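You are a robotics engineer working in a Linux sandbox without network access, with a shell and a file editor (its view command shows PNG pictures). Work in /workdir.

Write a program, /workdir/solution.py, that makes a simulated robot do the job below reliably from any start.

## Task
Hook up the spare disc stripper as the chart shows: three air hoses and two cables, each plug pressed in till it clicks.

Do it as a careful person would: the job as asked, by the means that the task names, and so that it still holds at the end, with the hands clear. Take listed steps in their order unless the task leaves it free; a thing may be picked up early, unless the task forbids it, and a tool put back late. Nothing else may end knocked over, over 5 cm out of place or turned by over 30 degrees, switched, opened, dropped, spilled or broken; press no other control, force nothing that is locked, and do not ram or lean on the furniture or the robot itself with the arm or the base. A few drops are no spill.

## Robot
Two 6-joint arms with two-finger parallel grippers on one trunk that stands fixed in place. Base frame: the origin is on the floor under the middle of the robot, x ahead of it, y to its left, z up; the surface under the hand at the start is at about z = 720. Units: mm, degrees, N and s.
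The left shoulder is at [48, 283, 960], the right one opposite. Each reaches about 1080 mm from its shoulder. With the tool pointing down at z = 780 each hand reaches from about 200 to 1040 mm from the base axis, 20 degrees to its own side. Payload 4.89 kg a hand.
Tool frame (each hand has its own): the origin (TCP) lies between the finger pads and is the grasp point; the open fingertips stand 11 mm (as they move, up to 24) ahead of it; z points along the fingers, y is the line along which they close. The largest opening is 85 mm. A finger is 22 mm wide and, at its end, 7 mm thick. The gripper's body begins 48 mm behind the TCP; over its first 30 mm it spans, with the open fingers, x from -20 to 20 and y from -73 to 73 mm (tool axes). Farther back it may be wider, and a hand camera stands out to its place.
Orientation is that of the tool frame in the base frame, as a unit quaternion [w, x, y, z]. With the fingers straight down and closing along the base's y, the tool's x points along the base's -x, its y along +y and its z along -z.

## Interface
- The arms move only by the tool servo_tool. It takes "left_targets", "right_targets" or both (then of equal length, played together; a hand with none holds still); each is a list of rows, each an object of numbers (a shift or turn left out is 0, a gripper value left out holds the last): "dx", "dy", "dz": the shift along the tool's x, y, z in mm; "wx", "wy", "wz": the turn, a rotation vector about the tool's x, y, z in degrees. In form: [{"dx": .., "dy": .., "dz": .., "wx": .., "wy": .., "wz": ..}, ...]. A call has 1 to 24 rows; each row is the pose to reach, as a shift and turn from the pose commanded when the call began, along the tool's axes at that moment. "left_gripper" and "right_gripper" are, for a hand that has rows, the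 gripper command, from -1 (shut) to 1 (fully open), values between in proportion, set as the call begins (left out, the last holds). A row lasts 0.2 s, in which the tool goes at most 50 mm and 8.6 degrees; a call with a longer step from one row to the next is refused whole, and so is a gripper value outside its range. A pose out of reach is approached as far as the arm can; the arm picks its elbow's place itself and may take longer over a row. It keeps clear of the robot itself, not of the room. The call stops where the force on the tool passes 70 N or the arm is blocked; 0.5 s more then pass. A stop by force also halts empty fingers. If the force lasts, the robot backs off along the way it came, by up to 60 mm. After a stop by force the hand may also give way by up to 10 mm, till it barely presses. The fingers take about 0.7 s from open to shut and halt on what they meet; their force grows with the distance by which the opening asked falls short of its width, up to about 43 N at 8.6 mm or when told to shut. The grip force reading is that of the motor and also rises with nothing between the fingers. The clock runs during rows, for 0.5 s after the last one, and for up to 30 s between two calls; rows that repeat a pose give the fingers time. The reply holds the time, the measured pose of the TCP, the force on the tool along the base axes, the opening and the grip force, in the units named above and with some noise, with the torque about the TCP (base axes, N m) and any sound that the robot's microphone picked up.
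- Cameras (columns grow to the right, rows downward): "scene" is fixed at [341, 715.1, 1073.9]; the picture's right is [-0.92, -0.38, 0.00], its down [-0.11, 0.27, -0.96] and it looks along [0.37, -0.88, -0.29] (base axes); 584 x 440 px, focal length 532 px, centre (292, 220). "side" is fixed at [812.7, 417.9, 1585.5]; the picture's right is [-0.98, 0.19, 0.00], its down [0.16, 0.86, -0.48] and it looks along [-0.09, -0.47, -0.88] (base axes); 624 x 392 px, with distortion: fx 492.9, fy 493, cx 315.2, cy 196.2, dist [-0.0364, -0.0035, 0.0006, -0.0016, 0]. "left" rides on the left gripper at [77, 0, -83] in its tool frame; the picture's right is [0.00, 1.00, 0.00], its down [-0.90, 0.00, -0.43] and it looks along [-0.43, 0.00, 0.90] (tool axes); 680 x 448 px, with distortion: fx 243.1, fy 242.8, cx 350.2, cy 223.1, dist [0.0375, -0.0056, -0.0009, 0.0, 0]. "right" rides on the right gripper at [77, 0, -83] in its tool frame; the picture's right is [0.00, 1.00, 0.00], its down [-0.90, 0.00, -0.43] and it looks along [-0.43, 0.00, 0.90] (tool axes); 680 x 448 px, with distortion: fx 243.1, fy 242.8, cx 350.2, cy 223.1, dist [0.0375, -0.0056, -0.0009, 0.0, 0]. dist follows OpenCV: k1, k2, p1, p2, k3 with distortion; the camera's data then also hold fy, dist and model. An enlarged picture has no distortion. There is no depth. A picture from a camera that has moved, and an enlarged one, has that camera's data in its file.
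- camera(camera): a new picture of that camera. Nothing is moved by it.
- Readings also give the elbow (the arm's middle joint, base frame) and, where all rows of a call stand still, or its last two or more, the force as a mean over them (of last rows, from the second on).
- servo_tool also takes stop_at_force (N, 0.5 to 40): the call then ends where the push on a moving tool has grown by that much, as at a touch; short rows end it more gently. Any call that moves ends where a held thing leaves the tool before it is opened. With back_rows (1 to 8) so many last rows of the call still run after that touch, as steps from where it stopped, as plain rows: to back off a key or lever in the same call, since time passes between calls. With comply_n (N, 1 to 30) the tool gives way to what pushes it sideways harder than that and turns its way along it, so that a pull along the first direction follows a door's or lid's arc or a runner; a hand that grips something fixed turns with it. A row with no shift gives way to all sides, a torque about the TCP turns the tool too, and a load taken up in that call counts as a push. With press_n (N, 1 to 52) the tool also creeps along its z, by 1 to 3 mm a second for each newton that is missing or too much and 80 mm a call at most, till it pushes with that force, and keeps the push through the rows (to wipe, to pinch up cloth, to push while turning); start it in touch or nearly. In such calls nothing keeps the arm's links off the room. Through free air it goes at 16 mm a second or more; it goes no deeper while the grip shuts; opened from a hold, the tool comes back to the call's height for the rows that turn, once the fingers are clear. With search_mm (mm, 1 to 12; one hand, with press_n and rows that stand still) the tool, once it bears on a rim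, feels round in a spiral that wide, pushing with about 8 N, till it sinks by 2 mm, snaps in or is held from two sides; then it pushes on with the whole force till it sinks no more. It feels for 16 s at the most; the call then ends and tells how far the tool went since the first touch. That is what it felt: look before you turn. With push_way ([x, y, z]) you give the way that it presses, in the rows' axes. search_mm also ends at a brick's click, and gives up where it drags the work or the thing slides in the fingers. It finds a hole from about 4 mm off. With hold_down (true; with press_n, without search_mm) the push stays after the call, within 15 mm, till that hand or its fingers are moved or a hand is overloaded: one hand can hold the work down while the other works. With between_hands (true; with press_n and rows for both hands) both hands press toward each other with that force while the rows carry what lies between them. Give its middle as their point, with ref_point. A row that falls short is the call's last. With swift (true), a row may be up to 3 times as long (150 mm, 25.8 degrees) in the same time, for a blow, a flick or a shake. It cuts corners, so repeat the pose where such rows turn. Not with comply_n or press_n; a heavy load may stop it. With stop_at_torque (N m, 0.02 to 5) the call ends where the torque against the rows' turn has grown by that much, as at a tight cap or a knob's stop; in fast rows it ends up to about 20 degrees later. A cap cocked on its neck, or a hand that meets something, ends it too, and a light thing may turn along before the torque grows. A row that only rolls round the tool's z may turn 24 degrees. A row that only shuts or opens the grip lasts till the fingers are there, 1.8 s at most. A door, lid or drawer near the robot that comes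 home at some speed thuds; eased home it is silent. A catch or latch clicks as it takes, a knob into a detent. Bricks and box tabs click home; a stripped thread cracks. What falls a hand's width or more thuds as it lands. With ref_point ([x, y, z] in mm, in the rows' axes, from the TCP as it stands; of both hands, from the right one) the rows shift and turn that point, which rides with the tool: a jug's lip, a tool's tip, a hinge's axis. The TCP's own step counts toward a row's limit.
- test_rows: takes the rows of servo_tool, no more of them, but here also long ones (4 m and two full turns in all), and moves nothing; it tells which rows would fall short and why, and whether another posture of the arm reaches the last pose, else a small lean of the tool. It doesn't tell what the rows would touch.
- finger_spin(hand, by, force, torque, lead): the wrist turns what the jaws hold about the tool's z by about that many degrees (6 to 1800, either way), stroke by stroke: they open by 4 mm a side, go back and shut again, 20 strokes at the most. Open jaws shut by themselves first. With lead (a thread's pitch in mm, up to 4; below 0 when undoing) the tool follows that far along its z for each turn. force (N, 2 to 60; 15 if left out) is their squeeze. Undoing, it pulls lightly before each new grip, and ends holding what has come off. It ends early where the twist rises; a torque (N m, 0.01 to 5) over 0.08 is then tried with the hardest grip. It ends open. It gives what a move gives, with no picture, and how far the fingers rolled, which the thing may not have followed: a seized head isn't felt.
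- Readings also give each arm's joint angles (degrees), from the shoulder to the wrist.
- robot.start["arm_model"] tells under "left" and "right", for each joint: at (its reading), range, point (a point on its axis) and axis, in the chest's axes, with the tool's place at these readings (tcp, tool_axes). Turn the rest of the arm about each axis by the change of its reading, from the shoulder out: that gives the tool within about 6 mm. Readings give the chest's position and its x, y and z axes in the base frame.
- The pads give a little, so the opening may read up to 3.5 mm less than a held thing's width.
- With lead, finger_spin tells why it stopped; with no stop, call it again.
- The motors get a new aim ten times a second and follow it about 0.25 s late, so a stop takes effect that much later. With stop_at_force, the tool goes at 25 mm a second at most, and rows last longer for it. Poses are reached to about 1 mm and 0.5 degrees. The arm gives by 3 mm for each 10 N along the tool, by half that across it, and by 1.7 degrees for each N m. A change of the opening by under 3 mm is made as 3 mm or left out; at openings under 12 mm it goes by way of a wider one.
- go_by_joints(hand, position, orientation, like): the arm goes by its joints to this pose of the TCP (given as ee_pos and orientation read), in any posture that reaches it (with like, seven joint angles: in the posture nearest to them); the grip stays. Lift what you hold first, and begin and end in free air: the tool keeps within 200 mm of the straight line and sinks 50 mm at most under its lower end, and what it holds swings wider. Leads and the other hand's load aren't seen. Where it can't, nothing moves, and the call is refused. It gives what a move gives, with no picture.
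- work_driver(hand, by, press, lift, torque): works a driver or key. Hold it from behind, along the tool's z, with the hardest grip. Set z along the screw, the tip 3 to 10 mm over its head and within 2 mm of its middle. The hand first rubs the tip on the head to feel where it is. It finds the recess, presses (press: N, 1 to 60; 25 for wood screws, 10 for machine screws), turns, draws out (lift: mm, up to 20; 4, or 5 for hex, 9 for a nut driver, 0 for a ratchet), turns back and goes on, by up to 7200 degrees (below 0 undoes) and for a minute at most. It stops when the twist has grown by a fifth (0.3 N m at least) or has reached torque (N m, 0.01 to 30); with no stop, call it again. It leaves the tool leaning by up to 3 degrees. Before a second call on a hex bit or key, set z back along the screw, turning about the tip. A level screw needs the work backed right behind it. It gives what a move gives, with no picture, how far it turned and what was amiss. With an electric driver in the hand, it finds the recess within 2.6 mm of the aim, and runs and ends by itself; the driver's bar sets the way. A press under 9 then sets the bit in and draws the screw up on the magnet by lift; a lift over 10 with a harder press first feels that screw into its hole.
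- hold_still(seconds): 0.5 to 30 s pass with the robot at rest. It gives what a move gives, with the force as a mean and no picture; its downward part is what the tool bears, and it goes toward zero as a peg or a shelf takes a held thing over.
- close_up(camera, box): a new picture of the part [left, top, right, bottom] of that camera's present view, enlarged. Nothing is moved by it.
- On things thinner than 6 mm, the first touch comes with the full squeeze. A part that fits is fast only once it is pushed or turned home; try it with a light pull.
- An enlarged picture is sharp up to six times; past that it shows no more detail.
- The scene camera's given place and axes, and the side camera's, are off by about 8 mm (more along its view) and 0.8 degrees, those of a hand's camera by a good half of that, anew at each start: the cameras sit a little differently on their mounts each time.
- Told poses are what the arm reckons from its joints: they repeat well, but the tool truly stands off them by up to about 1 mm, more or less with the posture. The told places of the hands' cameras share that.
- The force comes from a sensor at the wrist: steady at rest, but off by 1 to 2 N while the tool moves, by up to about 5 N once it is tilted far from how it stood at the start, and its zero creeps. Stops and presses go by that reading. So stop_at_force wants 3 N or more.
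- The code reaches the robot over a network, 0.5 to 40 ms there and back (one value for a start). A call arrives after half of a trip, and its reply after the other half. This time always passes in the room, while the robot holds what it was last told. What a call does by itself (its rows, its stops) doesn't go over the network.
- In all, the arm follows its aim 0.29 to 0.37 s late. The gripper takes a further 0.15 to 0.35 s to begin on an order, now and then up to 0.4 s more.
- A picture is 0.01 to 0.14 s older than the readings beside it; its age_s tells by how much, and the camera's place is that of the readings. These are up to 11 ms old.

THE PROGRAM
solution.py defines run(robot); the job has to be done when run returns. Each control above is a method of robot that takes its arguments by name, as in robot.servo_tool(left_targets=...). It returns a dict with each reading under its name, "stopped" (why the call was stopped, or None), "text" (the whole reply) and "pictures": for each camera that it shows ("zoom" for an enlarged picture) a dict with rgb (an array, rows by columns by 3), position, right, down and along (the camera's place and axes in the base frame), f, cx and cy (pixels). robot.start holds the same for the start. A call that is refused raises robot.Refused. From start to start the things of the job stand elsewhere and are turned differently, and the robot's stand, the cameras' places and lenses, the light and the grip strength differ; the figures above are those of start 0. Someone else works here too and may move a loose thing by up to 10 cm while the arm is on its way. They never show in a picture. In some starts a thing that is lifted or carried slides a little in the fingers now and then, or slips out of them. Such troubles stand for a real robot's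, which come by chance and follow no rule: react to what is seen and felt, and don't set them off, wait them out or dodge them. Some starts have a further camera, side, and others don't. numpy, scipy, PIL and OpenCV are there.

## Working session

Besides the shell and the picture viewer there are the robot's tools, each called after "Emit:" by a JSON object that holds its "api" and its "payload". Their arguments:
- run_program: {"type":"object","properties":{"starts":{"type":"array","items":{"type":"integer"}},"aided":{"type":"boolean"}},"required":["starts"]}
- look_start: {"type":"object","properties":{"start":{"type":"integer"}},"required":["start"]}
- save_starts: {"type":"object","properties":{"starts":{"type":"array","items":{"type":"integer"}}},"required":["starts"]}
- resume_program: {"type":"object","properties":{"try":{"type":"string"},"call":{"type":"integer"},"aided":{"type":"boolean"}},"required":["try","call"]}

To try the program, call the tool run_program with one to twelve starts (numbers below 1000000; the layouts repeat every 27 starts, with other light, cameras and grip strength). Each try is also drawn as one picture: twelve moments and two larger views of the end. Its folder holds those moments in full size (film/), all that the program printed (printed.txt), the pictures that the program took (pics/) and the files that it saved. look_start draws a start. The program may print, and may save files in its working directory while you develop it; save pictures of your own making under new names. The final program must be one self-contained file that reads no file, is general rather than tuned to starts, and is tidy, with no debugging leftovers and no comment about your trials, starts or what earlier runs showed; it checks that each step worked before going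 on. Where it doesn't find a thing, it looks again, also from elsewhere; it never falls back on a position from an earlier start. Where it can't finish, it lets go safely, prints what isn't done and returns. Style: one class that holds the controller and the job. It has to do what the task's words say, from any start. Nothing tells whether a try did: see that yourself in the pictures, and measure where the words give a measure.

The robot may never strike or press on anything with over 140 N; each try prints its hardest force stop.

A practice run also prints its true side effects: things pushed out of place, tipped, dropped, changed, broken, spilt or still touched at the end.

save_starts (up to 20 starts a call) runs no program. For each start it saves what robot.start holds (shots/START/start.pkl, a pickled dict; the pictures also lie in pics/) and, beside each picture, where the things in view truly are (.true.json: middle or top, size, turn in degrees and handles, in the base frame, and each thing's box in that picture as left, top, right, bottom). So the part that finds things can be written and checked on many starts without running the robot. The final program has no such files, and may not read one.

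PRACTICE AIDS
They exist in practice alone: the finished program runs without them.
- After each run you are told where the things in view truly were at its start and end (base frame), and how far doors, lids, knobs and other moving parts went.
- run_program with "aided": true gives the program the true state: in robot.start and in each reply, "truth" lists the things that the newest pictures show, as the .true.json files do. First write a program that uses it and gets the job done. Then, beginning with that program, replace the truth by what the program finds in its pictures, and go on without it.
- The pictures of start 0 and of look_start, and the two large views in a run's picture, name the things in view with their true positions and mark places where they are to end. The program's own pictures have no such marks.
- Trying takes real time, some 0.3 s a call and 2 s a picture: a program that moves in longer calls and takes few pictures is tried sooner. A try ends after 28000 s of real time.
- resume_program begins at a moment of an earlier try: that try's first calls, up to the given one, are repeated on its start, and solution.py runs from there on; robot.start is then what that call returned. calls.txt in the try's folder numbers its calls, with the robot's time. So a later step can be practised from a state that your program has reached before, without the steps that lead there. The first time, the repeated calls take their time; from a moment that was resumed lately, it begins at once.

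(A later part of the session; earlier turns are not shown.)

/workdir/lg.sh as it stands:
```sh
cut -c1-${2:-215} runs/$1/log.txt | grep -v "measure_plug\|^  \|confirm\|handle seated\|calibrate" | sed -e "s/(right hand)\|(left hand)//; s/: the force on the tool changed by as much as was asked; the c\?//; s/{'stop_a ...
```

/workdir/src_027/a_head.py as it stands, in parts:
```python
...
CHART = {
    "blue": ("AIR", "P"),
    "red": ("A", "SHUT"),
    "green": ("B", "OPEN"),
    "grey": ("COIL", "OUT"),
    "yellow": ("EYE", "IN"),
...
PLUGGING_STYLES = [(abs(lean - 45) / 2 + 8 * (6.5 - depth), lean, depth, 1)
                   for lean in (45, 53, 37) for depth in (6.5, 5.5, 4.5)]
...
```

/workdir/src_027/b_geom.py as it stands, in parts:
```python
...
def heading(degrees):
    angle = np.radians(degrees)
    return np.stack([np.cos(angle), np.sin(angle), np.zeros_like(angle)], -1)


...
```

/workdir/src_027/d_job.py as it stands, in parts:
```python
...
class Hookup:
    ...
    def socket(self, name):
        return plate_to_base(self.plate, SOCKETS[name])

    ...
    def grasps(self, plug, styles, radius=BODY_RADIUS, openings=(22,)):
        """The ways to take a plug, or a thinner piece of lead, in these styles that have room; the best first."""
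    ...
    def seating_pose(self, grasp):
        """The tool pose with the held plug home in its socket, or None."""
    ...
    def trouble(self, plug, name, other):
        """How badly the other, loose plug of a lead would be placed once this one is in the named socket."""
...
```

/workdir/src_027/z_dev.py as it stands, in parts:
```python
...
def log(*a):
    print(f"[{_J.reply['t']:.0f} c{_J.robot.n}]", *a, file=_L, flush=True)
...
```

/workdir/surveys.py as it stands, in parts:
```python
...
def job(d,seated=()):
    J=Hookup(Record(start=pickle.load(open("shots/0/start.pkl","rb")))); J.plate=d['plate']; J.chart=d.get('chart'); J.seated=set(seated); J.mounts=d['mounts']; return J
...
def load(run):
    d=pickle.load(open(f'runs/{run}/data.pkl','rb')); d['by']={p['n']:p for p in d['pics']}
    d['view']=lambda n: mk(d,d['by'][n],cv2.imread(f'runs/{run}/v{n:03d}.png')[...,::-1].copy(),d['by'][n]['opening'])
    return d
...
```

```bash
cd /workdir && sh lg.sh 027_start50 | head -30; sh lg.sh 027_start49 | head -12;  sh lg.sh 017_start22 | head -12; sh lg.sh 017_start23 | head -12; ls runs/027_start50/film
```

```text
[21 c18] find_chart [984. -42.3 720.3 1.4] 
[25 c24] find_plugs blue 2 ['[ 596.3 -189.4 727.9] h-85 e0' '[564.3 149.4 727.9] h95 e0'] TRUE [([564 149 728] 5 90) ([596 -190 728] -174 90)] 
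[25 c24] plan_plugging left [564.3 149.4 727.9] h95 e0 -> P held [ 1.7 0. 27.5] lean 45 wrist [0 0 1] open 22 cost 31 
[40 c32] pick True open 15.6 
[40 c33] look_in_hand [ 2.4 0.9 27.1] lean 45.6 open 15.6 base [565.6 149.8 773.6] tilt 90.4 TRUE [([565 149 773] 5 90) ([606 -182 728] -150 90)] 
[47 c36] look_in_hand [ 1.3 0.7 26.6] lean 49.2 open 15.6 base [698.4 124.6 796.5] tilt 3.6 TRUE [([698 124 796] 3 3) ([484 81 663] 178 14)] 
[54 c41] servo left {} [678.7 123.5 781] [-1.3 2.5 13.2] open 15.6 None ['heard: snap']
[58 c42] insert True off [-0.2 0.1 -0.5] 
[79 c77] find_plugs blue 1 [] TRUE [([698 124 763] 3 0) ([491 85 649] 165 6)] 
[79 c77] plan_plugging None 
[79 c77] plan_shifting None 
[79 c77] plan_tugging left [512.7 86.7 738.2] h172 e-19 -> None held [11.5 0. 12. ] lean 90 wrist [-0.33 0.05 0.94] open 28 cost 47 
[93 c82] resting_pose [586.2 207.5 744.5] cost 179 
[109 c88] lay_down done 
[109 c88] tug done 
[112 c92] find_plugs blue 1 ['[546.9 252.2 727.9] h-140 e0'] TRUE [([698 124 763] 3 0) ([547 251 728] 131 90)] 
[112 c92] plan_plugging left [546.9 252.2 727.9] h-140 e0 -> AIR held [ 1.7 0. 27.5] lean 45 wrist [0 0 1] open 22 cost -1 
[125 c100] pick True open 15.2 
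[125 c101] look_in_hand [ 2.8 0.7 27.1] lean 46.8 open 15.2 base [545.6 251.7 774.4] tilt 91.7 TRUE [([698 124 763] 3 0) ([546 252 773] 129 91)] 
[130 c103] look_in_hand [ 1.7 0.8 28.1] lean 47.5 open 15.2 base [677.3 199.7 789.4] tilt 0.7 TRUE [([698 124 763] 3 0) ([677 199 789] 77 0)] 
[138 c108] servo left {} [656.6 199.9 775.2] [-1 -1.2 14.9] open 15.2 None ['heard: snap']
[141 c109] insert True off [ 0.1 0.3 -2.2] 
[151 c117] find_plugs red 2 ['[789.1 121.4 727.9] h89 e0' '[ 783. -248.5 727.9] h-91 e0'] TRUE [([789 121 728] 179 90) ([783 -249 728] -2 90)] 
[151 c117] plan_plugging left [789.1 121.4 727.9] h89 e0 -> A held [ 1.7 0. 27.5] lean 45 wrist [0 0 1] open 22 cost 22 
[166 c125] pick True open 15.6 
[166 c126] look_in_hand [ 2.7 0.6 27.4] lean 45.7 open 15.6 base [790.3 121.5 773.5] tilt 90.6 TRUE [([790 120 773] 167 90) ([781 -248 728] -163 90)] 
[174 c129] look_in_hand [ 1. 1. 27.5] lean 46 open 15.6 base [699.1 82.4 796.6] tilt 0.4 TRUE [([699 82 797] -1 0) ([785 -166 728] -6 90)] 
[181 c134] servo left {} [678.6 81.9 782.3] [0.8 0.1 14.9] open 15.6 None ['heard: snap']
[184 c135] insert True off [-0. 0.6 -0.6] 
[194 c143] find_plugs red 1 ['[ 774.1 -206.8 727.9] h-84 e0'] TRUE [([698 82 763] -1 0) ([774 -207 728] -174 90)] 
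[20 c18] find_chart [980.3 -64.5 720. 5.9] 
[25 c24] find_plugs blue 2 ['[578.8 102.6 727.9] h90 e0' '[ 580.5 -237. 727.9] h-90 e0'] TRUE [([579 103 728] 0 90) ([581 -237 728] -179 90)] 
[25 c24] plan_plugging left [578.8 102.6 727.9] h90 e0 -> P held [ 1.7 0. 27.5] lean 45 wrist [0 0 1] open 22 cost 59 
[40 c32] pick True open 15.5 
[40 c33] look_in_hand [ 2. 0.1 26.7] lean 45.3 open 15.5 base [579.1 103.3 772.9] tilt 90 TRUE [([579 103 773] 0 90) ([577 -232 728] -49 90)] 
[47 c36] look_in_hand [ 0.6 -0.3 27.1] lean 46.4 open 15.5 base [699.8 173.7 795.2] tilt 1.1 TRUE [([699 174 796] 3 1) ([580 -60 728] 146 90)] 
[54 c41] servo left {} [678.9 174.2 781.5] [0.2 -0.7 16.1] open 15.5 None ['heard: snap']
[58 c42] insert True off [ 0. 0.3 -0.4] 
[68 c50] find_plugs blue 1 ['[603.5 -88.8 727.9] h-102 e0'] TRUE [([698 174 763] 3 1) ([603 -89 728] 169 89)] 
[68 c50] plan_plugging None 
[68 c50] resting_pose [564.2 73.8 749.9] cost 361 
[68 c50] resting_pose [570.6 276.2 749.9] cost 317 
[22 c18] find_chart [979.9 -55.6 720.2 4.5] 
[28 c24] find_plugs blue 2 ['[578.1 103.1 727.9] h91 e0' '[ 580.6 -236.7 727.9] h-90 e0'] TRUE [([579 103 728] 0 90) ([581 -237 728] -179 90)] 
[28 c24] plan_plugging left [578.1 103.1 727.9] h91 e0 -> AIR held [ 1.7 0. 27.5] lean 45 wrist [0 0 1] open 22 cost 34 
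[44 c32] pick True open 15.7 
[44 c33] look_in_hand [ 2.2 -0.6 26.8] lean 44.2 open 15.7 base [577.6 104.2 774.2] tilt 89 TRUE [([578 103 773] 0 90) ([585 -233 728] 1 90)] 
[52 c36] look_in_hand [ 0.7 0.6 26.6] lean 46.2 open 15.7 base [676.8 251.2 789.5] tilt 2.2 TRUE [([677 251 790] 1 2) ([487 185 645] -170 7)] 
[59 c41] servo left {} [656 249.7 775.7] [2.6 0.4 13.8] open 15.7 None ['heard: snap']
[62 c42] insert True off [-0.4 0.1 -0.2] 
[84 c74] find_plugs blue 1 [] TRUE [([676 250 757] 2 1) ([489 190 632] 169 6)] 
[84 c74] plan_plugging None 
[84 c74] plan_shifting None 
[84 c74] plan_tugging left [508.1 191.4 727.2] h175 e-22 -> None held [10.5 0. 20.8] lean 65 wrist [-0.37 0.03 0.93] open 28 cost 59 
[22 c18] find_chart [983.9 -43.1 720.3 1.5] 
[26 c24] find_plugs blue 2 ['[ 596.1 -190.2 727.9] h-85 e0' '[564. 148.2 727.9] h95 e0'] TRUE [([564 149 728] 5 90) ([596 -190 728] -174 90)] 
[26 c24] plan_plugging left [564. 148.2 727.9] h95 e0 -> AIR held [ 1.7 0. 27.5] lean 45 wrist [0 0 1] open 22 cost 23 
[42 c32] pick True open 15.7 
[42 c33] look_in_hand [ 2.7 -0.4 27.9] lean 45.7 open 15.7 base [563.7 148.4 774. ] tilt 90.2 TRUE [([564 149 773] 11 90) ([598 -184 728] -131 90)] 
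[50 c36] look_in_hand [ 2.4 -0.3 28.3] lean 46.5 open 15.1 base [677.1 199.2 788.9] tilt 1 TRUE [([677 200 789] 13 1) ([485 163 650] -110 4)] 
[57 c41] servo left {} [656.6 199.6 778.2] [2.6 -0.9 11] open 15.1 None ['heard: snap']
[61 c42] insert True off [-0.3 0.1 -0.3] 
[84 c74] find_plugs blue 1 [] TRUE [([676 200 757] 13 1) ([492 163 635] -124 3)] 
[84 c74] plan_plugging None 
[84 c74] plan_shifting None 
[84 c74] plan_tugging left [503.3 163.9 721.3] h176 e-9 -> None held [11.6 0. 23.2] lean 90 wrist [-0.15 0.01 0.99] open 28 cost 60 
00_0s.png
01_26s.png
02_51s.png
03_90s.png
04_118s.png
05_151s.png
06_194s.png
07_244s.png
08_307s.png
09_428s.png
10_533s.png
11_652s.png
```

```bash
cd /workdir && for r in 018_start23 019_start23 020_start23 021_start23 021_start22; do echo $r; sh lg.sh $r | cut -c1-140 | head -24; done | head -90; for s in 27 29 31 33 36 40 41 46 47 48 49 50; do grep -m2 "look_in_hand" runs/027_start$s/log.txt | sed 's/.*TRUE//' | tr '\n' ' '; echo; done
```

```text
018_start23
[43 c35] [566.1 146.1 859.6] [([564 168 841] 10 90) ([604 -145 728] -89 90)]
[45 c37] [567.3 162.4 870.8] [([562 179 848] -68 77) ([589 -119 728] -176 90)]
[46 c39] [567.9 185.1 869.5] [([564 191 842] -51 56) ([587 -96 728] -132 90)]
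[48 c41] [570.8 200.6 870.3] [([571 200 842] -36 40) ([592 -69 728] -139 90)]
[50 c43] [596. 199.4 869.7] [([607 196 843] -16 19) ([597 -39 728] -44 90)]
[51 c45] [619. 199.3 869.9] [([637 199 848] 6 1) ([603 -18 728] -168 87)]
[53 c47] [618.2 200. 821.4] [([637 200 800] 6 0) ([593 -30 728] 165 88)]
[54 c49] [658.2 199.6 810.2] [([676 200 788] 6 1) ([593 -38 728] -173 88)]
[54 c49] carry FAILED 
019_start23
[46 c35] None [583.7 199.4 870.1] [([589 197 842] -26 30) ([600 -57 728] -128 90)]
[46 c36] None [583.7 199.4 870.1] [([589 197 842] -26 30) ([599 -56 728] -154 88)]
[46 c37] None [583.7 199.4 870.1] [([589 197 842] -26 30) ([600 -55 728] -150 88)]
[46 c38] None [583.7 199.4 870.1] [([589 197 842] -26 30) ([602 -54 728] -159 88)]
[46 c39] None [583.7 199.4 870.1] [([589 197 842] -26 30) ([603 -55 728] -160 88)]
[46 c40] None [583.7 199.4 870.1] [([589 197 842] -26 30) ([604 -54 728] -147 88)]
[46 c41] None [583.7 199.4 870.1] [([589 197 842] -26 30) ([606 -54 728] -48 88)]
[46 c42] None [583.7 199.4 870.1] [([589 197 842] -26 30) ([606 -54 728] -41 88)]
[46 c42] carry FAILED 
[46 c42] END ['A' 'AIR' 'B' 'COIL' 'EYE' 'IN' 'OPEN' 'OUT' 'P' 'SHUT'] real 11
020_start23
[48 c35] None [617.1 199.2 869.8] [([636 200 848] 1 0) ([492 154 648] -118 2)]
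[48 c36] None [617.1 199.2 869.8] [([636 200 848] 1 0) ([486 159 649] -118 6)]
[48 c37] None [617.1 199.2 869.8] [([636 200 848] 1 0) ([491 156 648] -118 0)]
[48 c38] None [617.1 199.2 869.8] [([636 200 848] 1 0) ([487 157 649] -117 4)]
[48 c38] END ['B' 'COIL' 'EYE' 'IN' 'OPEN' 'OUT' 'P' 'SHUT'] real 3
021_start23
[22 c18] find_chart [983.9 -43. 720.3 1.5] 
[28 c24] find_plugs blue 2 ['[ 595.9 -190.3 727.9] h-85 e0' '[563.8 148.1 727.9] h95 e0'] TRUE [([564 149 728] 5 90) ([596 -190 728] -174 90
[28 c24] plan_plugging left [563.8 148.1 727.9] h95 e0 -> AIR held [ 1.7 0. 27.5] lean 45 wrist [0 0 1] open 22 cost 23 
[43 c32] pick True open 15.7 
[43 c33] look_in_hand [ 1.5 0.3 26.8] lean 44.5 open 15.7 base [564.4 148.1 773.4] tilt 89.7 TRUE [([564 149 773] 18 90) ([608 -182 728] 3 9
[47 c35] [567.6 185.3 869.8] [([564 191 843] -51 56) ([599 -96 728] -127 90)]
[47 c36] [567.6 185.3 869.8] [([564 190 843] -51 56) ([599 -96 728] -138 88)]
[47 c37] [567.6 185.3 869.8] [([564 191 843] -51 56) ([598 -93 728] -149 88)]
[47 c38] [567.6 185.3 869.8] [([564 190 843] -51 56) ([599 -93 728] -149 88)]
[47 c39] [567.6 185.3 869.8] [([564 190 843] -51 56) ([601 -93 728] -134 88)]
[47 c40] [567.6 185.3 869.8] [([564 190 843] -51 56) ([602 -92 728] -40 88)]
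[47 c41] [567.6 185.3 869.8] [([564 190 843] -51 56) ([602 -92 728] -38 88)]
[47 c42] [567.6 185.3 869.8] [([564 190 843] -51 56) ([602 -92 728] -44 88)]
[47 c42] Traceback (most recent call last):
ValueError

[47 c42] END ['A' 'AIR' 'B' 'COIL' 'EYE' 'IN' 'OPEN' 'OUT' 'P' 'SHUT'] real 55
021_start22
[22 c18] find_chart [979.9 -55.6 720.1 4.5] 
[27 c24] find_plugs blue 2 ['[578.1 103.3 727.9] h90 e0' '[ 580.5 -236.9 727.9] h-89 e0'] TRUE [([579 103 728] 0 90) ([581 -237 728] -179 90
[27 c24] plan_plugging left [578.1 103.3 727.9] h90 e0 -> AIR held [ 1.7 0. 27.5] lean 45 wrist [0 0 1] open 22 cost 34 
[43 c32] pick True open 15.7 
[43 c33] look_in_hand [ 3.2 -0.7 27.1] lean 43.7 open 15.7 base [577.2 104.4 774.2] tilt 88.8 TRUE [([578 103 773] 8 90) ([596 -230 728] -10
[46 c35] [578.3 205.7 870.2] [([574 213 845] -59 61) ([560 -77 728] -78 90)]
[46 c36] [578.3 205.7 870.2] [([574 213 844] -59 61) ([560 -77 728] -114 90)]
[46 c37] [578.3 205.7 870.2] [([574 213 844] -59 62) ([560 -77 728] -117 90)]
[46 c38] [578.3 205.7 870.2] [([574 213 844] -59 62) ([560 -76 728] -146 90)]
[46 c39] [578.3 205.7 870.2] [([574 213 844] -59 62) ([560 -76 728] -152 90)]
[46 c40] [578.3 205.7 870.2] [([574 213 844] -59 62) ([560 -76 728] -117 90)]
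[46 c41] [578.3 205.7 870.2] [([574 213 844] -59 62) ([560 -76 728] -105 90)]
[46 c42] [578.3 205.7 870.2] [([574 213 844] -59 62) ([560 -76 728] -99 89)]
[46 c42] Traceback (most recent call last):
ValueError

[46 c42] END ['A' 'AIR' 'B' 'COIL' 'EYE' 'IN' 'OPEN' 'OUT' 'P' 'SHUT'] real 56
 [([604.0, 249.0, 728.0], -83.0, 90), ([581.0, -86.0, 773.0], 176.0, 90)] (0.3s)  [([546.0, 300.0, 728.0], 18.0, 90), ([698.0, 124.0, 794.0], 165.0, 1)] (0.3s) 
 [([584.0, 183.0, 773.0], -3.0, 90), ([581.0, -154.0, 728.0], -28.0, 90)] (0.3s)  [([699.0, 174.0, 795.0], 4.0, 1), ([551.0, -30.0, 728.0], 140.0, 90)] (0.3s) 
 [([580.0, 199.0, 772.0], 18.0, 90), ([596.0, -135.0, 728.0], -6.0, 90)] (0.3s)  [([698.0, 124.0, 796.0], 0.0, 1), ([584.0, -110.0, 728.0], -178.0, 89)] (0.3s) 
 [([579.0, 10.0, 773.0], 9.0, 90), ([589.0, -326.0, 728.0], -149.0, 90)] (0.3s)  [([698.0, 73.0, 796.0], 7.0, 0), ([546.0, -128.0, 728.0], 143.0, 90)] (0.3s) 
 [([601.0, 234.0, 728.0], -16.0, 90), ([581.0, -102.0, 773.0], 172.0, 90)] (0.3s)  [([512.0, 339.0, 728.0], -106.0, 90), ([699.0, 223.0, 796.0], 179.0, 1)] (0.3s) 
 [([564.0, 210.0, 773.0], 23.0, 90), ([576.0, -124.0, 728.0], -2.0, 90)] (0.3s)  [([700.0, 125.0, 796.0], 0.0, 0), ([592.0, -119.0, 728.0], 154.0, 90)] (0.3s) 
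 [([578.0, 208.0, 773.0], 2.0, 90), ([593.0, -129.0, 728.0], -2.0, 90)] (0.3s)  [([698.0, 175.0, 795.0], 2.0, 1), ([587.0, -66.0, 728.0], 149.0, 90)] (0.3s) 
 [([553.0, 152.0, 773.0], 13.0, 90), ([589.0, -185.0, 728.0], -51.0, 90)] (0.3s)  [([699.0, 175.0, 796.0], 1.0, 0), ([585.0, -62.0, 728.0], 153.0, 90)] (0.3s) 
 [([589.0, 64.0, 773.0], 12.0, 90), ([568.0, -271.0, 728.0], -65.0, 90)] (0.3s)  [([699.0, 73.0, 795.0], 0.0, 0), ([567.0, -153.0, 728.0], 153.0, 90)] (0.3s) 
 [([575.0, 126.0, 773.0], 13.0, 90), ([571.0, -205.0, 728.0], -32.0, 90)] (0.3s)  [([699.0, 175.0, 796.0], 0.0, 0), ([601.0, -72.0, 728.0], 163.0, 89)] (0.2s) 
 [([579.0, 103.0, 773.0], 0.0, 90), ([577.0, -232.0, 728.0], -49.0, 90)] (0.3s)  [([699.0, 174.0, 796.0], 3.0, 1), ([580.0, -60.0, 728.0], 146.0, 90)] (0.3s) 
 [([565.0, 149.0, 773.0], 5.0, 90), ([606.0, -182.0, 728.0], -150.0, 90)] (0.3s)  [([698.0, 124.0, 796.0], 3.0, 3), ([484.0, 81.0, 663.0], 178.0, 14)] (0.3s) 
```

```bash
cd /workdir && cat > t15.py <<'E'
from surveys import *
import sys,re
np.set_printoptions(suppress=True,precision=0,linewidth=200)
for s in sys.argv[1:]:
    run=f'027_start{s}'; d=load(run); J=job(d); J.views=[d['view'](n) for n in (19,20,21,22) if n in d['by'] and 'dist' in d['by'][n]]
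    l=[l for l in open(f'runs/{run}/log.txt') if 'find_plugs blue 2' in l][0]
    P=[Record(colour='blue',centre=np.array(m[0].split(),float),axis=heading(float(m[1]))) for m in re.findall(r"'\[([^\]]*)\] h(-?\d+)",l)]
    print(s,d['plate'],len(J.views))
    for p,o in (P,P[::-1]):
        for name in CHART['blue']:
            for g in itertools.islice(J.grasps(p,PLUGGING_STYLES),12):
                g.socket=name
                if J.seating_pose(g): print('  ',p.centre,name,g.hand,'grasp %.0f dist %.0f trouble %.0f'%(g.cost,((p.centre-J.socket(name))[1]/70)**2,J.trouble(p,name,o))); break
E
python3 t15.py 27 36 49 50 31
```

```text
27 [698.   0. 720.  -0.] 2
   [580. -86. 728.] AIR right grasp -1 dist 17 trouble 60
   [580. -86. 728.] P right grasp -1 dist 9 trouble 18
36 [698.  99. 721.  -0.] 2
   [ 581. -102.  728.] AIR right grasp -1 dist 33 trouble 64
   [ 581. -102.  728.] P right grasp -1 dist 22 trouble 66
49 [698.  50. 720.  -0.] 2
   [579. 103. 728.] AIR left grasp -1 dist 4 trouble 71
   [579. 103. 728.] P left grasp -1 dist 1 trouble 59
   [ 580. -237.  728.] AIR right grasp -2 dist 48 trouble 28
   [ 580. -237.  728.] P right grasp -2 dist 34 trouble 55
50 [698.   0. 720.  -0.] 2
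   [ 596. -189.  728.] AIR right grasp -2 dist 31 trouble 72
   [ 596. -189.  728.] P right grasp -2 dist 20 trouble 57
   [564. 149. 728.] AIR left grasp -1 dist 1 trouble 50
   [564. 149. 728.] P left grasp -1 dist 0 trouble 32
31 [698.   0. 720.   0.] 2
   [ 592. -140.  728.] AIR right grasp -1 dist 24 trouble 86
   [ 592. -140.  728.] P right grasp -1 dist 14 trouble 44
   [581. 199. 728.] AIR left grasp -2 dist 0 trouble 31
   [581. 199. 728.] P left grasp -2 dist 1 trouble 11
```

Emit:
{"api": "run_program", "payload": {"starts": [28,30,32,34,35,37,38,39,42,43,44,45], "aided": true}}

```text
start 28: the program ran to its end; ended at 768 s after 458 calls; force stops 0; side effects: none; picture: runs/028_start28/film.png
truly, at the start (base frame, mm): blue hose middle [575.0, -48.0, 723.0]; blue hose plug middle [581.0, 122.0, 728.0], turned -2.0 degrees; blue hose plug middle [569.0, -218.0, 728.0], turned 178.0 degrees; red hose middle [779.0, -172.0, 732.0]; red hose plug middle [678.0, -31.0, 762.0], turned 54.0 degrees; red hose plug middle [797.0, -348.0, 728.0], turned 178.0 degrees; green hose middle [783.0, 22.0, 723.0]; green hose plug middle [788.0, 207.0, 728.0], turned -179.0 degrees; green hose plug middle [818.0, -159.0, 728.0], turned 24.0 degrees; grey cable middle [852.0, -203.0, 723.0]; grey cable plug middle [865.0, -9.0, 728.0], turned 178.0 degrees; grey cable plug middle [838.0, -398.0, 728.0], turned -179.0 degrees; yellow cable middle [922.0, -124.0, 723.0]; yellow cable plug middle [930.0, 30.0, 728.0], turned 179.0 degrees; yellow cable plug middle [913.0, -279.0, 728.0], turned -12.0 degrees
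truly, at the end (base frame, mm): blue hose middle [679.0, 75.0, 779.0]; blue hose plug middle [698.0, 73.0, 763.0], turned 3.0 degrees; blue hose plug middle [676.0, 150.0, 757.0], turned 163.0 degrees; red hose middle [740.0, -65.0, 767.0]; red hose plug middle [698.0, 31.0, 763.0], turned -10.0 degrees; red hose plug middle [698.0, -132.0, 765.0], turned 169.0 degrees; green hose middle [738.0, -103.0, 787.0]; green hose plug middle [698.0, -10.0, 763.0], turned -15.0 degrees; green hose plug middle [698.0, -178.0, 765.0], turned 132.0 degrees; grey cable middle [717.0, -157.0, 855.0]; grey cable plug middle [698.0, -54.0, 763.0], turned 20.0 degrees; grey cable plug middle [698.0, -252.0, 761.0], turned -173.0 degrees; yellow cable middle [714.0, -328.0, 860.0]; yellow cable plug middle [698.0, -298.0, 761.0], turned 9.0 degrees; yellow cable plug middle [698.0, -365.0, 790.0], turned 179.0 degrees
All ten plugs are home.

start 30: the program ran to its end; ended at 618 s after 360 calls; force stops 0; side effects: none; picture: runs/028_start30/film.png
truly, at the start (base frame, mm): blue hose middle [575.0, 120.0, 723.0]; blue hose plug middle [549.0, 288.0, 728.0], turned 8.0 degrees; blue hose plug middle [601.0, -48.0, 728.0], turned -171.0 degrees; red hose middle [790.0, -10.0, 723.0]; red hose plug middle [785.0, 175.0, 728.0], turned -178.0 degrees; red hose plug middle [796.0, -195.0, 728.0], turned 0.0 degrees; green hose middle [851.0, 56.0, 723.0]; green hose plug middle [863.0, 237.0, 728.0], turned -179.0 degrees; green hose plug middle [852.0, -126.0, 728.0], turned 180.0 degrees; grey cable middle [900.0, -75.0, 728.0]; grey cable plug middle [904.0, 120.0, 728.0], turned -175.0 degrees; grey cable plug middle [867.0, -267.0, 728.0], turned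 -19.0 degrees; yellow cable middle [940.0, 12.0, 723.0]; yellow cable plug middle [963.0, 165.0, 728.0], turned 174.0 degrees; yellow cable plug middle [916.0, -141.0, 728.0], turned -61.0 degrees
truly, at the end (base frame, mm): blue hose middle [672.0, 189.0, 773.0]; blue hose plug middle [698.0, 174.0, 763.0], turned 1.0 degrees; blue hose plug middle [676.0, 250.0, 757.0], turned -179.0 degrees; red hose middle [742.0, 45.0, 783.0]; red hose plug middle [698.0, 132.0, 763.0], turned -15.0 degrees; red hose plug middle [698.0, -32.0, 765.0], turned -180.0 degrees; green hose middle [747.0, -5.0, 795.0]; green hose plug middle [698.0, 90.0, 763.0], turned -2.0 degrees; green hose plug middle [698.0, -78.0, 765.0], turned -177.0 degrees; grey cable middle [714.0, -52.0, 856.0]; grey cable plug middle [698.0, 46.0, 763.0], turned -47.0 degrees; grey cable plug middle [698.0, -152.0, 761.0], turned -89.0 degrees; yellow cable middle [711.0, -229.0, 861.0]; yellow cable plug middle [698.0, -198.0, 761.0], turned -63.0 degrees; yellow cable plug middle [698.0, -265.0, 790.0], turned -180.0 degrees
All ten plugs are home.

start 32: the program ran to its end; ended at 680 s after 412 calls; force stops 0; side effects: none; picture: runs/028_start32/film.png
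truly, at the start (base frame, mm): blue hose middle [566.0, 41.0, 723.0]; blue hose plug middle [551.0, 211.0, 728.0], turned 5.0 degrees; blue hose plug middle [581.0, -128.0, 728.0], turned -175.0 degrees; red hose middle [805.0, -4.0, 724.0]; red hose plug middle [809.0, 175.0, 728.0], turned 172.0 degrees; red hose plug middle [809.0, -186.0, 728.0], turned -4.0 degrees; green hose middle [801.0, 73.0, 724.0]; green hose plug middle [801.0, 247.0, 728.0], turned -13.0 degrees; green hose plug middle [782.0, -92.0, 728.0], turned 161.0 degrees; grey cable middle [917.0, -71.0, 723.0]; grey cable plug middle [868.0, 118.0, 728.0], turned -164.0 degrees; grey cable plug middle [964.0, -260.0, 728.0], turned -161.0 degrees; yellow cable middle [903.0, 116.0, 723.0]; yellow cable plug middle [891.0, 271.0, 728.0], turned -173.0 degrees; yellow cable plug middle [916.0, -38.0, 728.0], turned -5.0 degrees
truly, at the end (base frame, mm): blue hose middle [665.0, 188.0, 774.0]; blue hose plug middle [698.0, 174.0, 763.0], turned 2.0 degrees; blue hose plug middle [676.0, 250.0, 757.0], turned 165.0 degrees; red hose middle [748.0, 33.0, 796.0]; red hose plug middle [698.0, 132.0, 763.0], turned -15.0 degrees; red hose plug middle [698.0, -32.0, 766.0], turned -164.0 degrees; green hose middle [742.0, 23.0, 805.0]; green hose plug middle [698.0, 90.0, 763.0], turned -169.0 degrees; green hose plug middle [698.0, -78.0, 765.0], turned 12.0 degrees; grey cable middle [717.0, -56.0, 855.0]; grey cable plug middle [698.0, 46.0, 763.0], turned 38.0 degrees; grey cable plug middle [698.0, -152.0, 761.0], turned 167.0 degrees; yellow cable middle [709.0, -233.0, 861.0]; yellow cable plug middle [698.0, -265.0, 790.0], turned -8.0 degrees; yellow cable plug middle [698.0, -198.0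, 761.0], turned -177.0 degrees
All ten plugs are home.

start 34: the program ran to its end; ended at 640 s after 400 calls; force stops 0; side effects: none; picture: runs/028_start34/film.png
truly, at the start (base frame, mm): blue hose middle [598.0, 3.0, 723.0]; blue hose plug middle [592.0, 173.0, 728.0], turned 2.0 degrees; blue hose plug middle [604.0, -167.0, 728.0], turned -178.0 degrees; red hose middle [815.0, -96.0, 723.0]; red hose plug middle [796.0, 87.0, 728.0], turned -174.0 degrees; red hose plug middle [834.0, -280.0, 728.0], turned -173.0 degrees; green hose middle [842.0, 89.0, 723.0]; green hose plug middle [869.0, 270.0, 728.0], turned -12.0 degrees; green hose plug middle [782.0, -80.0, 728.0], turned 160.0 degrees; grey cable middle [846.0, 9.0, 724.0]; grey cable plug middle [807.0, 199.0, 728.0], turned -170.0 degrees; grey cable plug middle [862.0, -181.0, 728.0], turned -8.0 degrees; yellow cable middle [929.0, -58.0, 723.0]; yellow cable plug middle [941.0, 97.0, 728.0], turned 178.0 degrees; yellow cable plug middle [918.0, -213.0, 728.0], turned -13.0 degrees
truly, at the end (base frame, mm): blue hose middle [664.0, 188.0, 774.0]; blue hose plug middle [698.0, 174.0, 763.0], turned 0.0 degrees; blue hose plug middle [676.0, 250.0, 757.0], turned 150.0 degrees; red hose middle [735.0, 41.0, 767.0]; red hose plug middle [698.0, 132.0, 763.0], turned -61.0 degrees; red hose plug middle [698.0, -32.0, 765.0], turned 177.0 degrees; green hose middle [711.0, 0.0, 788.0]; green hose plug middle [698.0, 90.0, 763.0], turned 16.0 degrees; green hose plug middle [698.0, -78.0, 765.0], turned 153.0 degrees; grey cable middle [676.0, -46.0, 780.0]; grey cable plug middle [698.0, 46.0, 763.0], turned -47.0 degrees; grey cable plug middle [698.0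, -152.0, 761.0], turned -73.0 degrees; yellow cable middle [678.0, -203.0, 811.0]; yellow cable plug middle [698.0, -265.0, 790.0], turned 4.0 degrees; yellow cable plug middle [698.0, -198.0, 761.0], turned -117.0 degrees
All ten plugs are home.

start 35: the program ran to its end; ended at 587 s after 349 calls; force stops 0; side effects: none; picture: runs/028_start35/film.png
truly, at the start (base frame, mm): blue hose middle [595.0, 147.0, 723.0]; blue hose plug middle [600.0, 317.0, 728.0], turned -2.0 degrees; blue hose plug middle [589.0, -22.0, 728.0], turned 178.0 degrees; red hose middle [813.0, -20.0, 723.0]; red hose plug middle [805.0, 165.0, 728.0], turned -177.0 degrees; red hose plug middle [820.0, -205.0, 728.0], turned 1.0 degrees; green hose middle [860.0, 47.0, 723.0]; green hose plug middle [877.0, 231.0, 728.0], turned 175.0 degrees; green hose plug middle [843.0, -137.0, 728.0], turned 176.0 degrees; grey cable middle [889.0, -78.0, 723.0]; grey cable plug middle [900.0, 116.0, 728.0], turned 179.0 degrees; grey cable plug middle [878.0, -273.0, 728.0], turned -178.0 degrees; yellow cable middle [917.0, 54.0, 723.0]; yellow cable plug middle [918.0, 209.0, 728.0], turned -178.0 degrees; yellow cable plug middle [916.0, -101.0, 728.0], turned -10.0 degrees; hook-up chart middle [1063.0, -22.0, 853.0], turned -91.0 degrees
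truly, at the end (base frame, mm): blue hose middle [696.0, 231.0, 787.0]; blue hose plug middle [698.0, 174.0, 763.0], turned -15.0 degrees; blue hose plug middle [676.0, 250.0, 757.0], turned -177.0 degrees; red hose middle [742.0, 45.0, 782.0]; red hose plug middle [698.0, 132.0, 763.0], turned -15.0 degrees; red hose plug middle [698.0, -32.0, 765.0], turned -177.0 degrees; green hose middle [748.0, -3.0, 793.0]; green hose plug middle [698.0, 90.0, 763.0], turned -2.0 degrees; green hose plug middle [698.0, -78.0, 765.0], turned -168.0 degrees; grey cable middle [724.0, -57.0, 851.0]; grey cable plug middle [698.0, 46.0, 763.0], turned 30.0 degrees; grey cable plug middle [698.0, -152.0, 761.0], turned -178.0 degrees; yellow cable middle [676.0, -204.0, 812.0]; yellow cable plug middle [698.0, -265.0, 790.0], turned 2.0 degrees; yellow cable plug middle [698.0, -198.0, 761.0], turned -92.0 degrees
All ten plugs are home.

start 37: the program ran to its end; ended at 574 s after 349 calls; force stops 0; side effects: none; picture: runs/028_start37/film.png
truly, at the start (base frame, mm): blue hose middle [597.0, 141.0, 723.0]; blue hose plug middle [593.0, 311.0, 728.0], turned 1.0 degrees; blue hose plug middle [600.0, -28.0, 728.0], turned -179.0 degrees; red hose middle [782.0, 88.0, 723.0]; red hose plug middle [782.0, 273.0, 728.0], turned -180.0 degrees; red hose plug middle [782.0, -97.0, 728.0], turned -1.0 degrees; green hose middle [867.0, 187.0, 723.0]; green hose plug middle [893.0, 370.0, 728.0], turned 175.0 degrees; green hose plug middle [857.0, 2.0, 728.0], turned -176.0 degrees; grey cable middle [887.0, 15.0, 723.0]; grey cable plug middle [906.0, 209.0, 728.0], turned 180.0 degrees; grey cable plug middle [859.0, -178.0, 728.0], turned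 -7.0 degrees; yellow cable middle [949.0, 169.0, 723.0]; yellow cable plug middle [946.0, 324.0, 728.0], turned -177.0 degrees; yellow cable plug middle [952.0, 14.0, 728.0], turned -8.0 degrees
truly, at the end (base frame, mm): blue hose middle [683.0, 271.0, 781.0]; blue hose plug middle [698.0, 274.0, 763.0], turned 4.0 degrees; blue hose plug middle [676.0, 350.0, 757.0], turned 164.0 degrees; red hose middle [742.0, 138.0, 784.0]; red hose plug middle [698.0, 232.0, 763.0], turned -3.0 degrees; red hose plug middle [698.0, 68.0, 765.0], turned 158.0 degrees; green hose middle [747.0, 105.0, 789.0]; green hose plug middle [698.0, 190.0, 763.0], turned 14.0 degrees; green hose plug middle [698.0, 22.0, 765.0], turned 178.0 degrees; grey cable middle [725.0, 44.0, 852.0]; grey cable plug middle [698.0, 146.0, 763.0], turned 9.0 degrees; grey cable plug middle [698.0, -52.0, 761.0], turned -164.0 degrees; yellow cable middle [716.0, -128.0, 860.0]; yellow cable plug middle [698.0, -98.0, 761.0], turned 7.0 degrees; yellow cable plug middle [698.0, -165.0, 790.0], turned -179.0 degrees; primed test piece middle [615.0, -850.0, 734.0], turned -90.0 degrees
All ten plugs are home.

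start 38: the program ran to its end; ended at 684 s after 406 calls; force stops 0; side effects: none; picture: runs/028_start38/film.png
truly, at the start (base frame, mm): blue hose middle [563.0, -29.0, 723.0]; blue hose plug middle [585.0, 139.0, 728.0], turned -8.0 degrees; blue hose plug middle [541.0, -198.0, 728.0], turned 173.0 degrees; red hose middle [780.0, -127.0, 723.0]; red hose plug middle [787.0, 58.0, 728.0], turned 178.0 degrees; red hose plug middle [773.0, -312.0, 728.0], turned -3.0 degrees; green hose middle [841.0, 25.0, 723.0]; green hose plug middle [827.0, 209.0, 728.0], turned -175.0 degrees; green hose plug middle [855.0, -160.0, 728.0], turned -175.0 degrees; grey cable middle [898.0, -190.0, 723.0]; grey cable plug middle [883.0, 5.0, 728.0], turned -174.0 degrees; grey cable plug middle [913.0, -384.0, 728.0], turned -170.0 degrees; yellow cable middle [912.0, -58.0, 723.0]; yellow cable plug middle [887.0, 95.0, 728.0], turned -169.0 degrees; yellow cable plug middle [937.0, -211.0, 728.0], turned 0.0 degrees
truly, at the end (base frame, mm): blue hose middle [665.0, 87.0, 773.0]; blue hose plug middle [698.0, 74.0, 763.0], turned 1.0 degrees; blue hose plug middle [676.0, 150.0, 757.0], turned 165.0 degrees; red hose middle [731.0, -61.0, 780.0]; red hose plug middle [698.0, 32.0, 763.0], turned -5.0 degrees; red hose plug middle [698.0, -132.0, 765.0], turned 101.0 degrees; green hose middle [747.0, -96.0, 790.0]; green hose plug middle [698.0, -10.0, 763.0], turned 0.0 degrees; green hose plug middle [698.0, -178.0, 765.0], turned -165.0 degrees; grey cable middle [724.0, -151.0, 850.0]; grey cable plug middle [698.0, -54.0, 763.0], turned 32.0 degrees; grey cable plug middle [698.0, -252.0, 761.0], turned -180.0 degrees; yellow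 cable middle [677.0, -307.0, 815.0]; yellow cable plug middle [697.0, -365.0, 790.0], turned -2.0 degrees; yellow cable plug middle [697.0, -298.0, 761.0], turned -103.0 degrees
All ten plugs are home.

start 39: the program ran to its end; ended at 648 s after 390 calls; force stops 0; side effects: none; picture: runs/028_start39/film.png
truly, at the start (base frame, mm): blue hose middle [593.0, 116.0, 723.0]; blue hose plug middle [586.0, 286.0, 728.0], turned 2.0 degrees; blue hose plug middle [596.0, -54.0, 728.0], turned -180.0 degrees; red hose middle [745.0, -3.0, 726.0]; red hose plug middle [609.0, 12.0, 733.0], turned 116.0 degrees; red hose plug middle [782.0, -156.0, 728.0], turned -178.0 degrees; green hose middle [795.0, 134.0, 723.0]; green hose plug middle [800.0, 319.0, 728.0], turned -179.0 degrees; green hose plug middle [781.0, -50.0, 728.0], turned -13.0 degrees; grey cable middle [910.0, 11.0, 723.0]; grey cable plug middle [863.0, 201.0, 728.0], turned -165.0 degrees; grey cable plug middle [956.0, -178.0, 728.0], turned -161.0 degrees; yellow cable middle [951.0, 161.0, 723.0]; yellow cable plug middle [949.0, 316.0, 728.0], turned -177.0 degrees; yellow cable plug middle [953.0, 6.0, 728.0], turned -8.0 degrees
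truly, at the end (base frame, mm): blue hose middle [694.0, 221.0, 783.0]; blue hose plug middle [698.0, 224.0, 763.0], turned 15.0 degrees; blue hose plug middle [676.0, 300.0, 757.0], turned 168.0 degrees; red hose middle [729.0, 82.0, 770.0]; red hose plug middle [698.0, 182.0, 763.0], turned 15.0 degrees; red hose plug middle [698.0, 18.0, 765.0], turned 123.0 degrees; green hose middle [737.0, 59.0, 797.0]; green hose plug middle [698.0, 140.0, 763.0], turned 118.0 degrees; green hose plug middle [698.0, -28.0, 765.0], turned 86.0 degrees; grey cable middle [718.0, -7.0, 855.0]; grey cable plug middle [698.0, 96.0, 763.0], turned 17.0 degrees; grey cable plug middle [698.0, -102.0, 761.0], turned -176.0 degrees; yellow cable middle [719.0, -182.0, 857.0]; yellow cable plug middle [698.0, -148.0, 761.0], turned -92.0 degrees; yellow cable plug middle [698.0, -215.0, 790.0], turned -178.0 degrees
All ten plugs are home.

start 42: the program ran to its end; ended at 614 s after 364 calls; force stops 0; side effects: none; picture: runs/028_start42/film.png
truly, at the start (base frame, mm): blue hose middle [569.0, 37.0, 723.0]; blue hose plug middle [563.0, 207.0, 728.0], turned 1.0 degrees; blue hose plug middle [574.0, -133.0, 728.0], turned -178.0 degrees; red hose middle [825.0, -82.0, 723.0]; red hose plug middle [851.0, 101.0, 728.0], turned -16.0 degrees; red hose plug middle [798.0, -264.0, 728.0], turned 172.0 degrees; green hose middle [847.0, 39.0, 723.0]; green hose plug middle [850.0, 224.0, 728.0], turned 180.0 degrees; green hose plug middle [844.0, -146.0, 728.0], turned -179.0 degrees; grey cable middle [864.0, -80.0, 723.0]; grey cable plug middle [891.0, 113.0, 728.0], turned 174.0 degrees; grey cable plug middle [837.0, -273.0, 728.0], turned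 176.0 degrees; yellow cable middle [931.0, -66.0, 723.0]; yellow cable plug middle [929.0, 89.0, 728.0], turned -177.0 degrees; yellow cable plug middle [933.0, -221.0, 728.0], turned -8.0 degrees
truly, at the end (base frame, mm): blue hose middle [696.0, 170.0, 783.0]; blue hose plug middle [698.0, 174.0, 763.0], turned 4.0 degrees; blue hose plug middle [676.0, 250.0, 757.0], turned 167.0 degrees; red hose middle [737.0, 34.0, 781.0]; red hose plug middle [698.0, 132.0, 763.0], turned -42.0 degrees; red hose plug middle [698.0, -32.0, 765.0], turned 165.0 degrees; green hose middle [739.0, 25.0, 791.0]; green hose plug middle [698.0, 90.0, 763.0], turned 108.0 degrees; green hose plug middle [698.0, -78.0, 765.0], turned -104.0 degrees; grey cable middle [718.0, -57.0, 855.0]; grey cable plug middle [698.0, 46.0, 763.0], turned 14.0 degrees; grey cable plug middle [698.0, -152.0, 761.0], turned -170.0 degrees; yellow cable middle [711.0, -230.0, 861.0]; yellow cable plug middle [698.0, -198.0, 761.0], turned -4.0 degrees; yellow cable plug middle [698.0, -265.0, 790.0], turned -148.0 degrees
All ten plugs are home.

start 43: the program ran to its end; ended at 703 s after 425 calls; force stops 0; side effects: none; picture: runs/028_start43/film.png
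truly, at the start (base frame, mm): blue hose middle [597.0, -113.0, 723.0]; blue hose plug middle [602.0, 57.0, 728.0], turned -1.0 degrees; blue hose plug middle [598.0, -284.0, 728.0], turned -177.0 degrees; red hose middle [807.0, -143.0, 723.0]; red hose plug middle [804.0, 42.0, 728.0], turned -177.0 degrees; red hose plug middle [813.0, -328.0, 728.0], turned 1.0 degrees; green hose middle [824.0, 76.0, 725.0]; green hose plug middle [818.0, 249.0, 728.0], turned 8.0 degrees; green hose plug middle [736.0, 8.0, 750.0], turned 44.0 degrees; grey cable middle [899.0, -21.0, 732.0]; grey cable plug middle [883.0, 171.0, 728.0], turned -163.0 degrees; grey cable plug middle [863.0, -210.0, 728.0], turned -23.0 degrees; yellow cable middle [906.0, -98.0, 723.0]; yellow cable plug middle [908.0, 57.0, 728.0], turned -7.0 degrees; yellow cable plug middle [904.0, -253.0, 728.0], turned -37.0 degrees
truly, at the end (base frame, mm): blue hose middle [665.0, 143.0, 771.0]; blue hose plug middle [698.0, 124.0, 763.0], turned -3.0 degrees; blue hose plug middle [676.0, 200.0, 757.0], turned 165.0 degrees; red hose middle [736.0, 7.0, 769.0]; red hose plug middle [698.0, 82.0, 763.0], turned -36.0 degrees; red hose plug middle [698.0, -82.0, 765.0], turned -165.0 degrees; green hose middle [736.0, -38.0, 784.0]; green hose plug middle [698.0, -128.0, 765.0], turned -16.0 degrees; green hose plug middle [698.0, 40.0, 763.0], turned -135.0 degrees; grey cable middle [719.0, -104.0, 855.0]; grey cable plug middle [698.0, -4.0, 763.0], turned -16.0 degrees; grey cable plug middle [698.0, -202.0, 761.0], turned -119.0 degrees; yellow cable middle [716.0, -277.0, 860.0]; yellow cable plug middle [698.0, -248.0, 761.0], turned 9.0 degrees; yellow cable plug middle [698.0, -315.0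, 790.0], turned 179.0 degrees
All ten plugs are home.

start 44: the program ran to its end; ended at 681 s after 418 calls; force stops 0; side effects: none; picture: runs/028_start44/film.png
truly, at the start (base frame, mm): blue hose middle [585.0, 60.0, 723.0]; blue hose plug middle [573.0, 229.0, 728.0], turned 3.0 degrees; blue hose plug middle [595.0, -110.0, 728.0], turned -176.0 degrees; red hose middle [814.0, -99.0, 723.0]; red hose plug middle [780.0, 84.0, 728.0], turned 17.0 degrees; red hose plug middle [827.0, -283.0, 728.0], turned -176.0 degrees; green hose middle [822.0, 59.0, 723.0]; green hose plug middle [788.0, 241.0, 728.0], turned -169.0 degrees; green hose plug middle [854.0, -123.0, 728.0], turned -165.0 degrees; grey cable middle [882.0, -85.0, 723.0]; grey cable plug middle [883.0, 110.0, 728.0], turned -178.0 degrees; grey cable plug middle [881.0, -280.0, 728.0], turned -176.0 degrees; yellow cable middle [927.0, 92.0, 723.0]; yellow cable plug middle [946.0, 246.0, 728.0], turned 175.0 degrees; yellow cable plug middle [909.0, -62.0, 728.0], turned -16.0 degrees
truly, at the end (base frame, mm): blue hose middle [679.0, 170.0, 782.0]; blue hose plug middle [698.0, 174.0, 763.0], turned 3.0 degrees; blue hose plug middle [676.0, 250.0, 757.0], turned 166.0 degrees; red hose middle [742.0, 35.0, 789.0]; red hose plug middle [698.0, 132.0, 763.0], turned -46.0 degrees; red hose plug middle [698.0, -32.0, 765.0], turned 163.0 degrees; green hose middle [743.0, -5.0, 795.0]; green hose plug middle [698.0, 90.0, 763.0], turned -15.0 degrees; green hose plug middle [698.0, -78.0, 765.0], turned 164.0 degrees; grey cable middle [724.0, -55.0, 852.0]; grey cable plug middle [698.0, 46.0, 763.0], turned 28.0 degrees; grey cable plug middle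 [698.0, -152.0, 761.0], turned 179.0 degrees; yellow cable middle [683.0, -203.0, 809.0]; yellow cable plug middle [698.0, -265.0, 790.0], turned -9.0 degrees; yellow cable plug middle [698.0, -198.0, 761.0], turned -167.0 degrees
All ten plugs are home.

start 45: the program ran to its end; ended at 564 s after 339 calls; force stops 0; side effects: none; picture: runs/028_start45/film.png
truly, at the start (base frame, mm): blue hose middle [569.0, -53.0, 723.0]; blue hose plug middle [577.0, 117.0, 728.0], turned -3.0 degrees; blue hose plug middle [562.0, -223.0, 728.0], turned 178.0 degrees; red hose middle [828.0, -138.0, 723.0]; red hose plug middle [850.0, 45.0, 728.0], turned 173.0 degrees; red hose plug middle [805.0, -322.0, 728.0], turned -8.0 degrees; green hose middle [821.0, 38.0, 723.0]; green hose plug middle [866.0, 217.0, 728.0], turned 166.0 degrees; green hose plug middle [775.0, -141.0, 728.0], turned 167.0 degrees; grey cable middle [865.0, -44.0, 723.0]; grey cable plug middle [875.0, 151.0, 728.0], turned 179.0 degrees; grey cable plug middle [855.0, -238.0, 728.0], turned -178.0 degrees; yellow cable middle [924.0, -55.0, 723.0]; yellow cable plug middle [919.0, 100.0, 728.0], turned -176.0 degrees; yellow cable plug middle [930.0, -210.0, 728.0], turned -7.0 degrees
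truly, at the end (base frame, mm): blue hose middle [665.0, 142.0, 772.0]; blue hose plug middle [698.0, 124.0, 763.0], turned 0.0 degrees; blue hose plug middle [676.0, 200.0, 757.0], turned 162.0 degrees; red hose middle [743.0, -12.0, 787.0]; red hose plug middle [698.0, 82.0, 763.0], turned -44.0 degrees; red hose plug middle [698.0, -82.0, 765.0], turned -178.0 degrees; green hose middle [746.0, -55.0, 790.0]; green hose plug middle [698.0, 40.0, 763.0], turned 3.0 degrees; green hose plug middle [698.0, -128.0, 765.0], turned 174.0 degrees; grey cable middle [718.0, -107.0, 855.0]; grey cable plug middle [698.0, -4.0, 763.0], turned 17.0 degrees; grey cable plug middle [698.0, -202.0, 761.0], turned -180.0 degrees; yellow cable middle [718.0, -284.0, 857.0]; yellow cable plug middle [698.0, -315.0, 790.0], turned -7.0 degrees; yellow cable plug middle [698.0, -248.0, 761.0], turned 141.0 degrees
All ten plugs are home.
```

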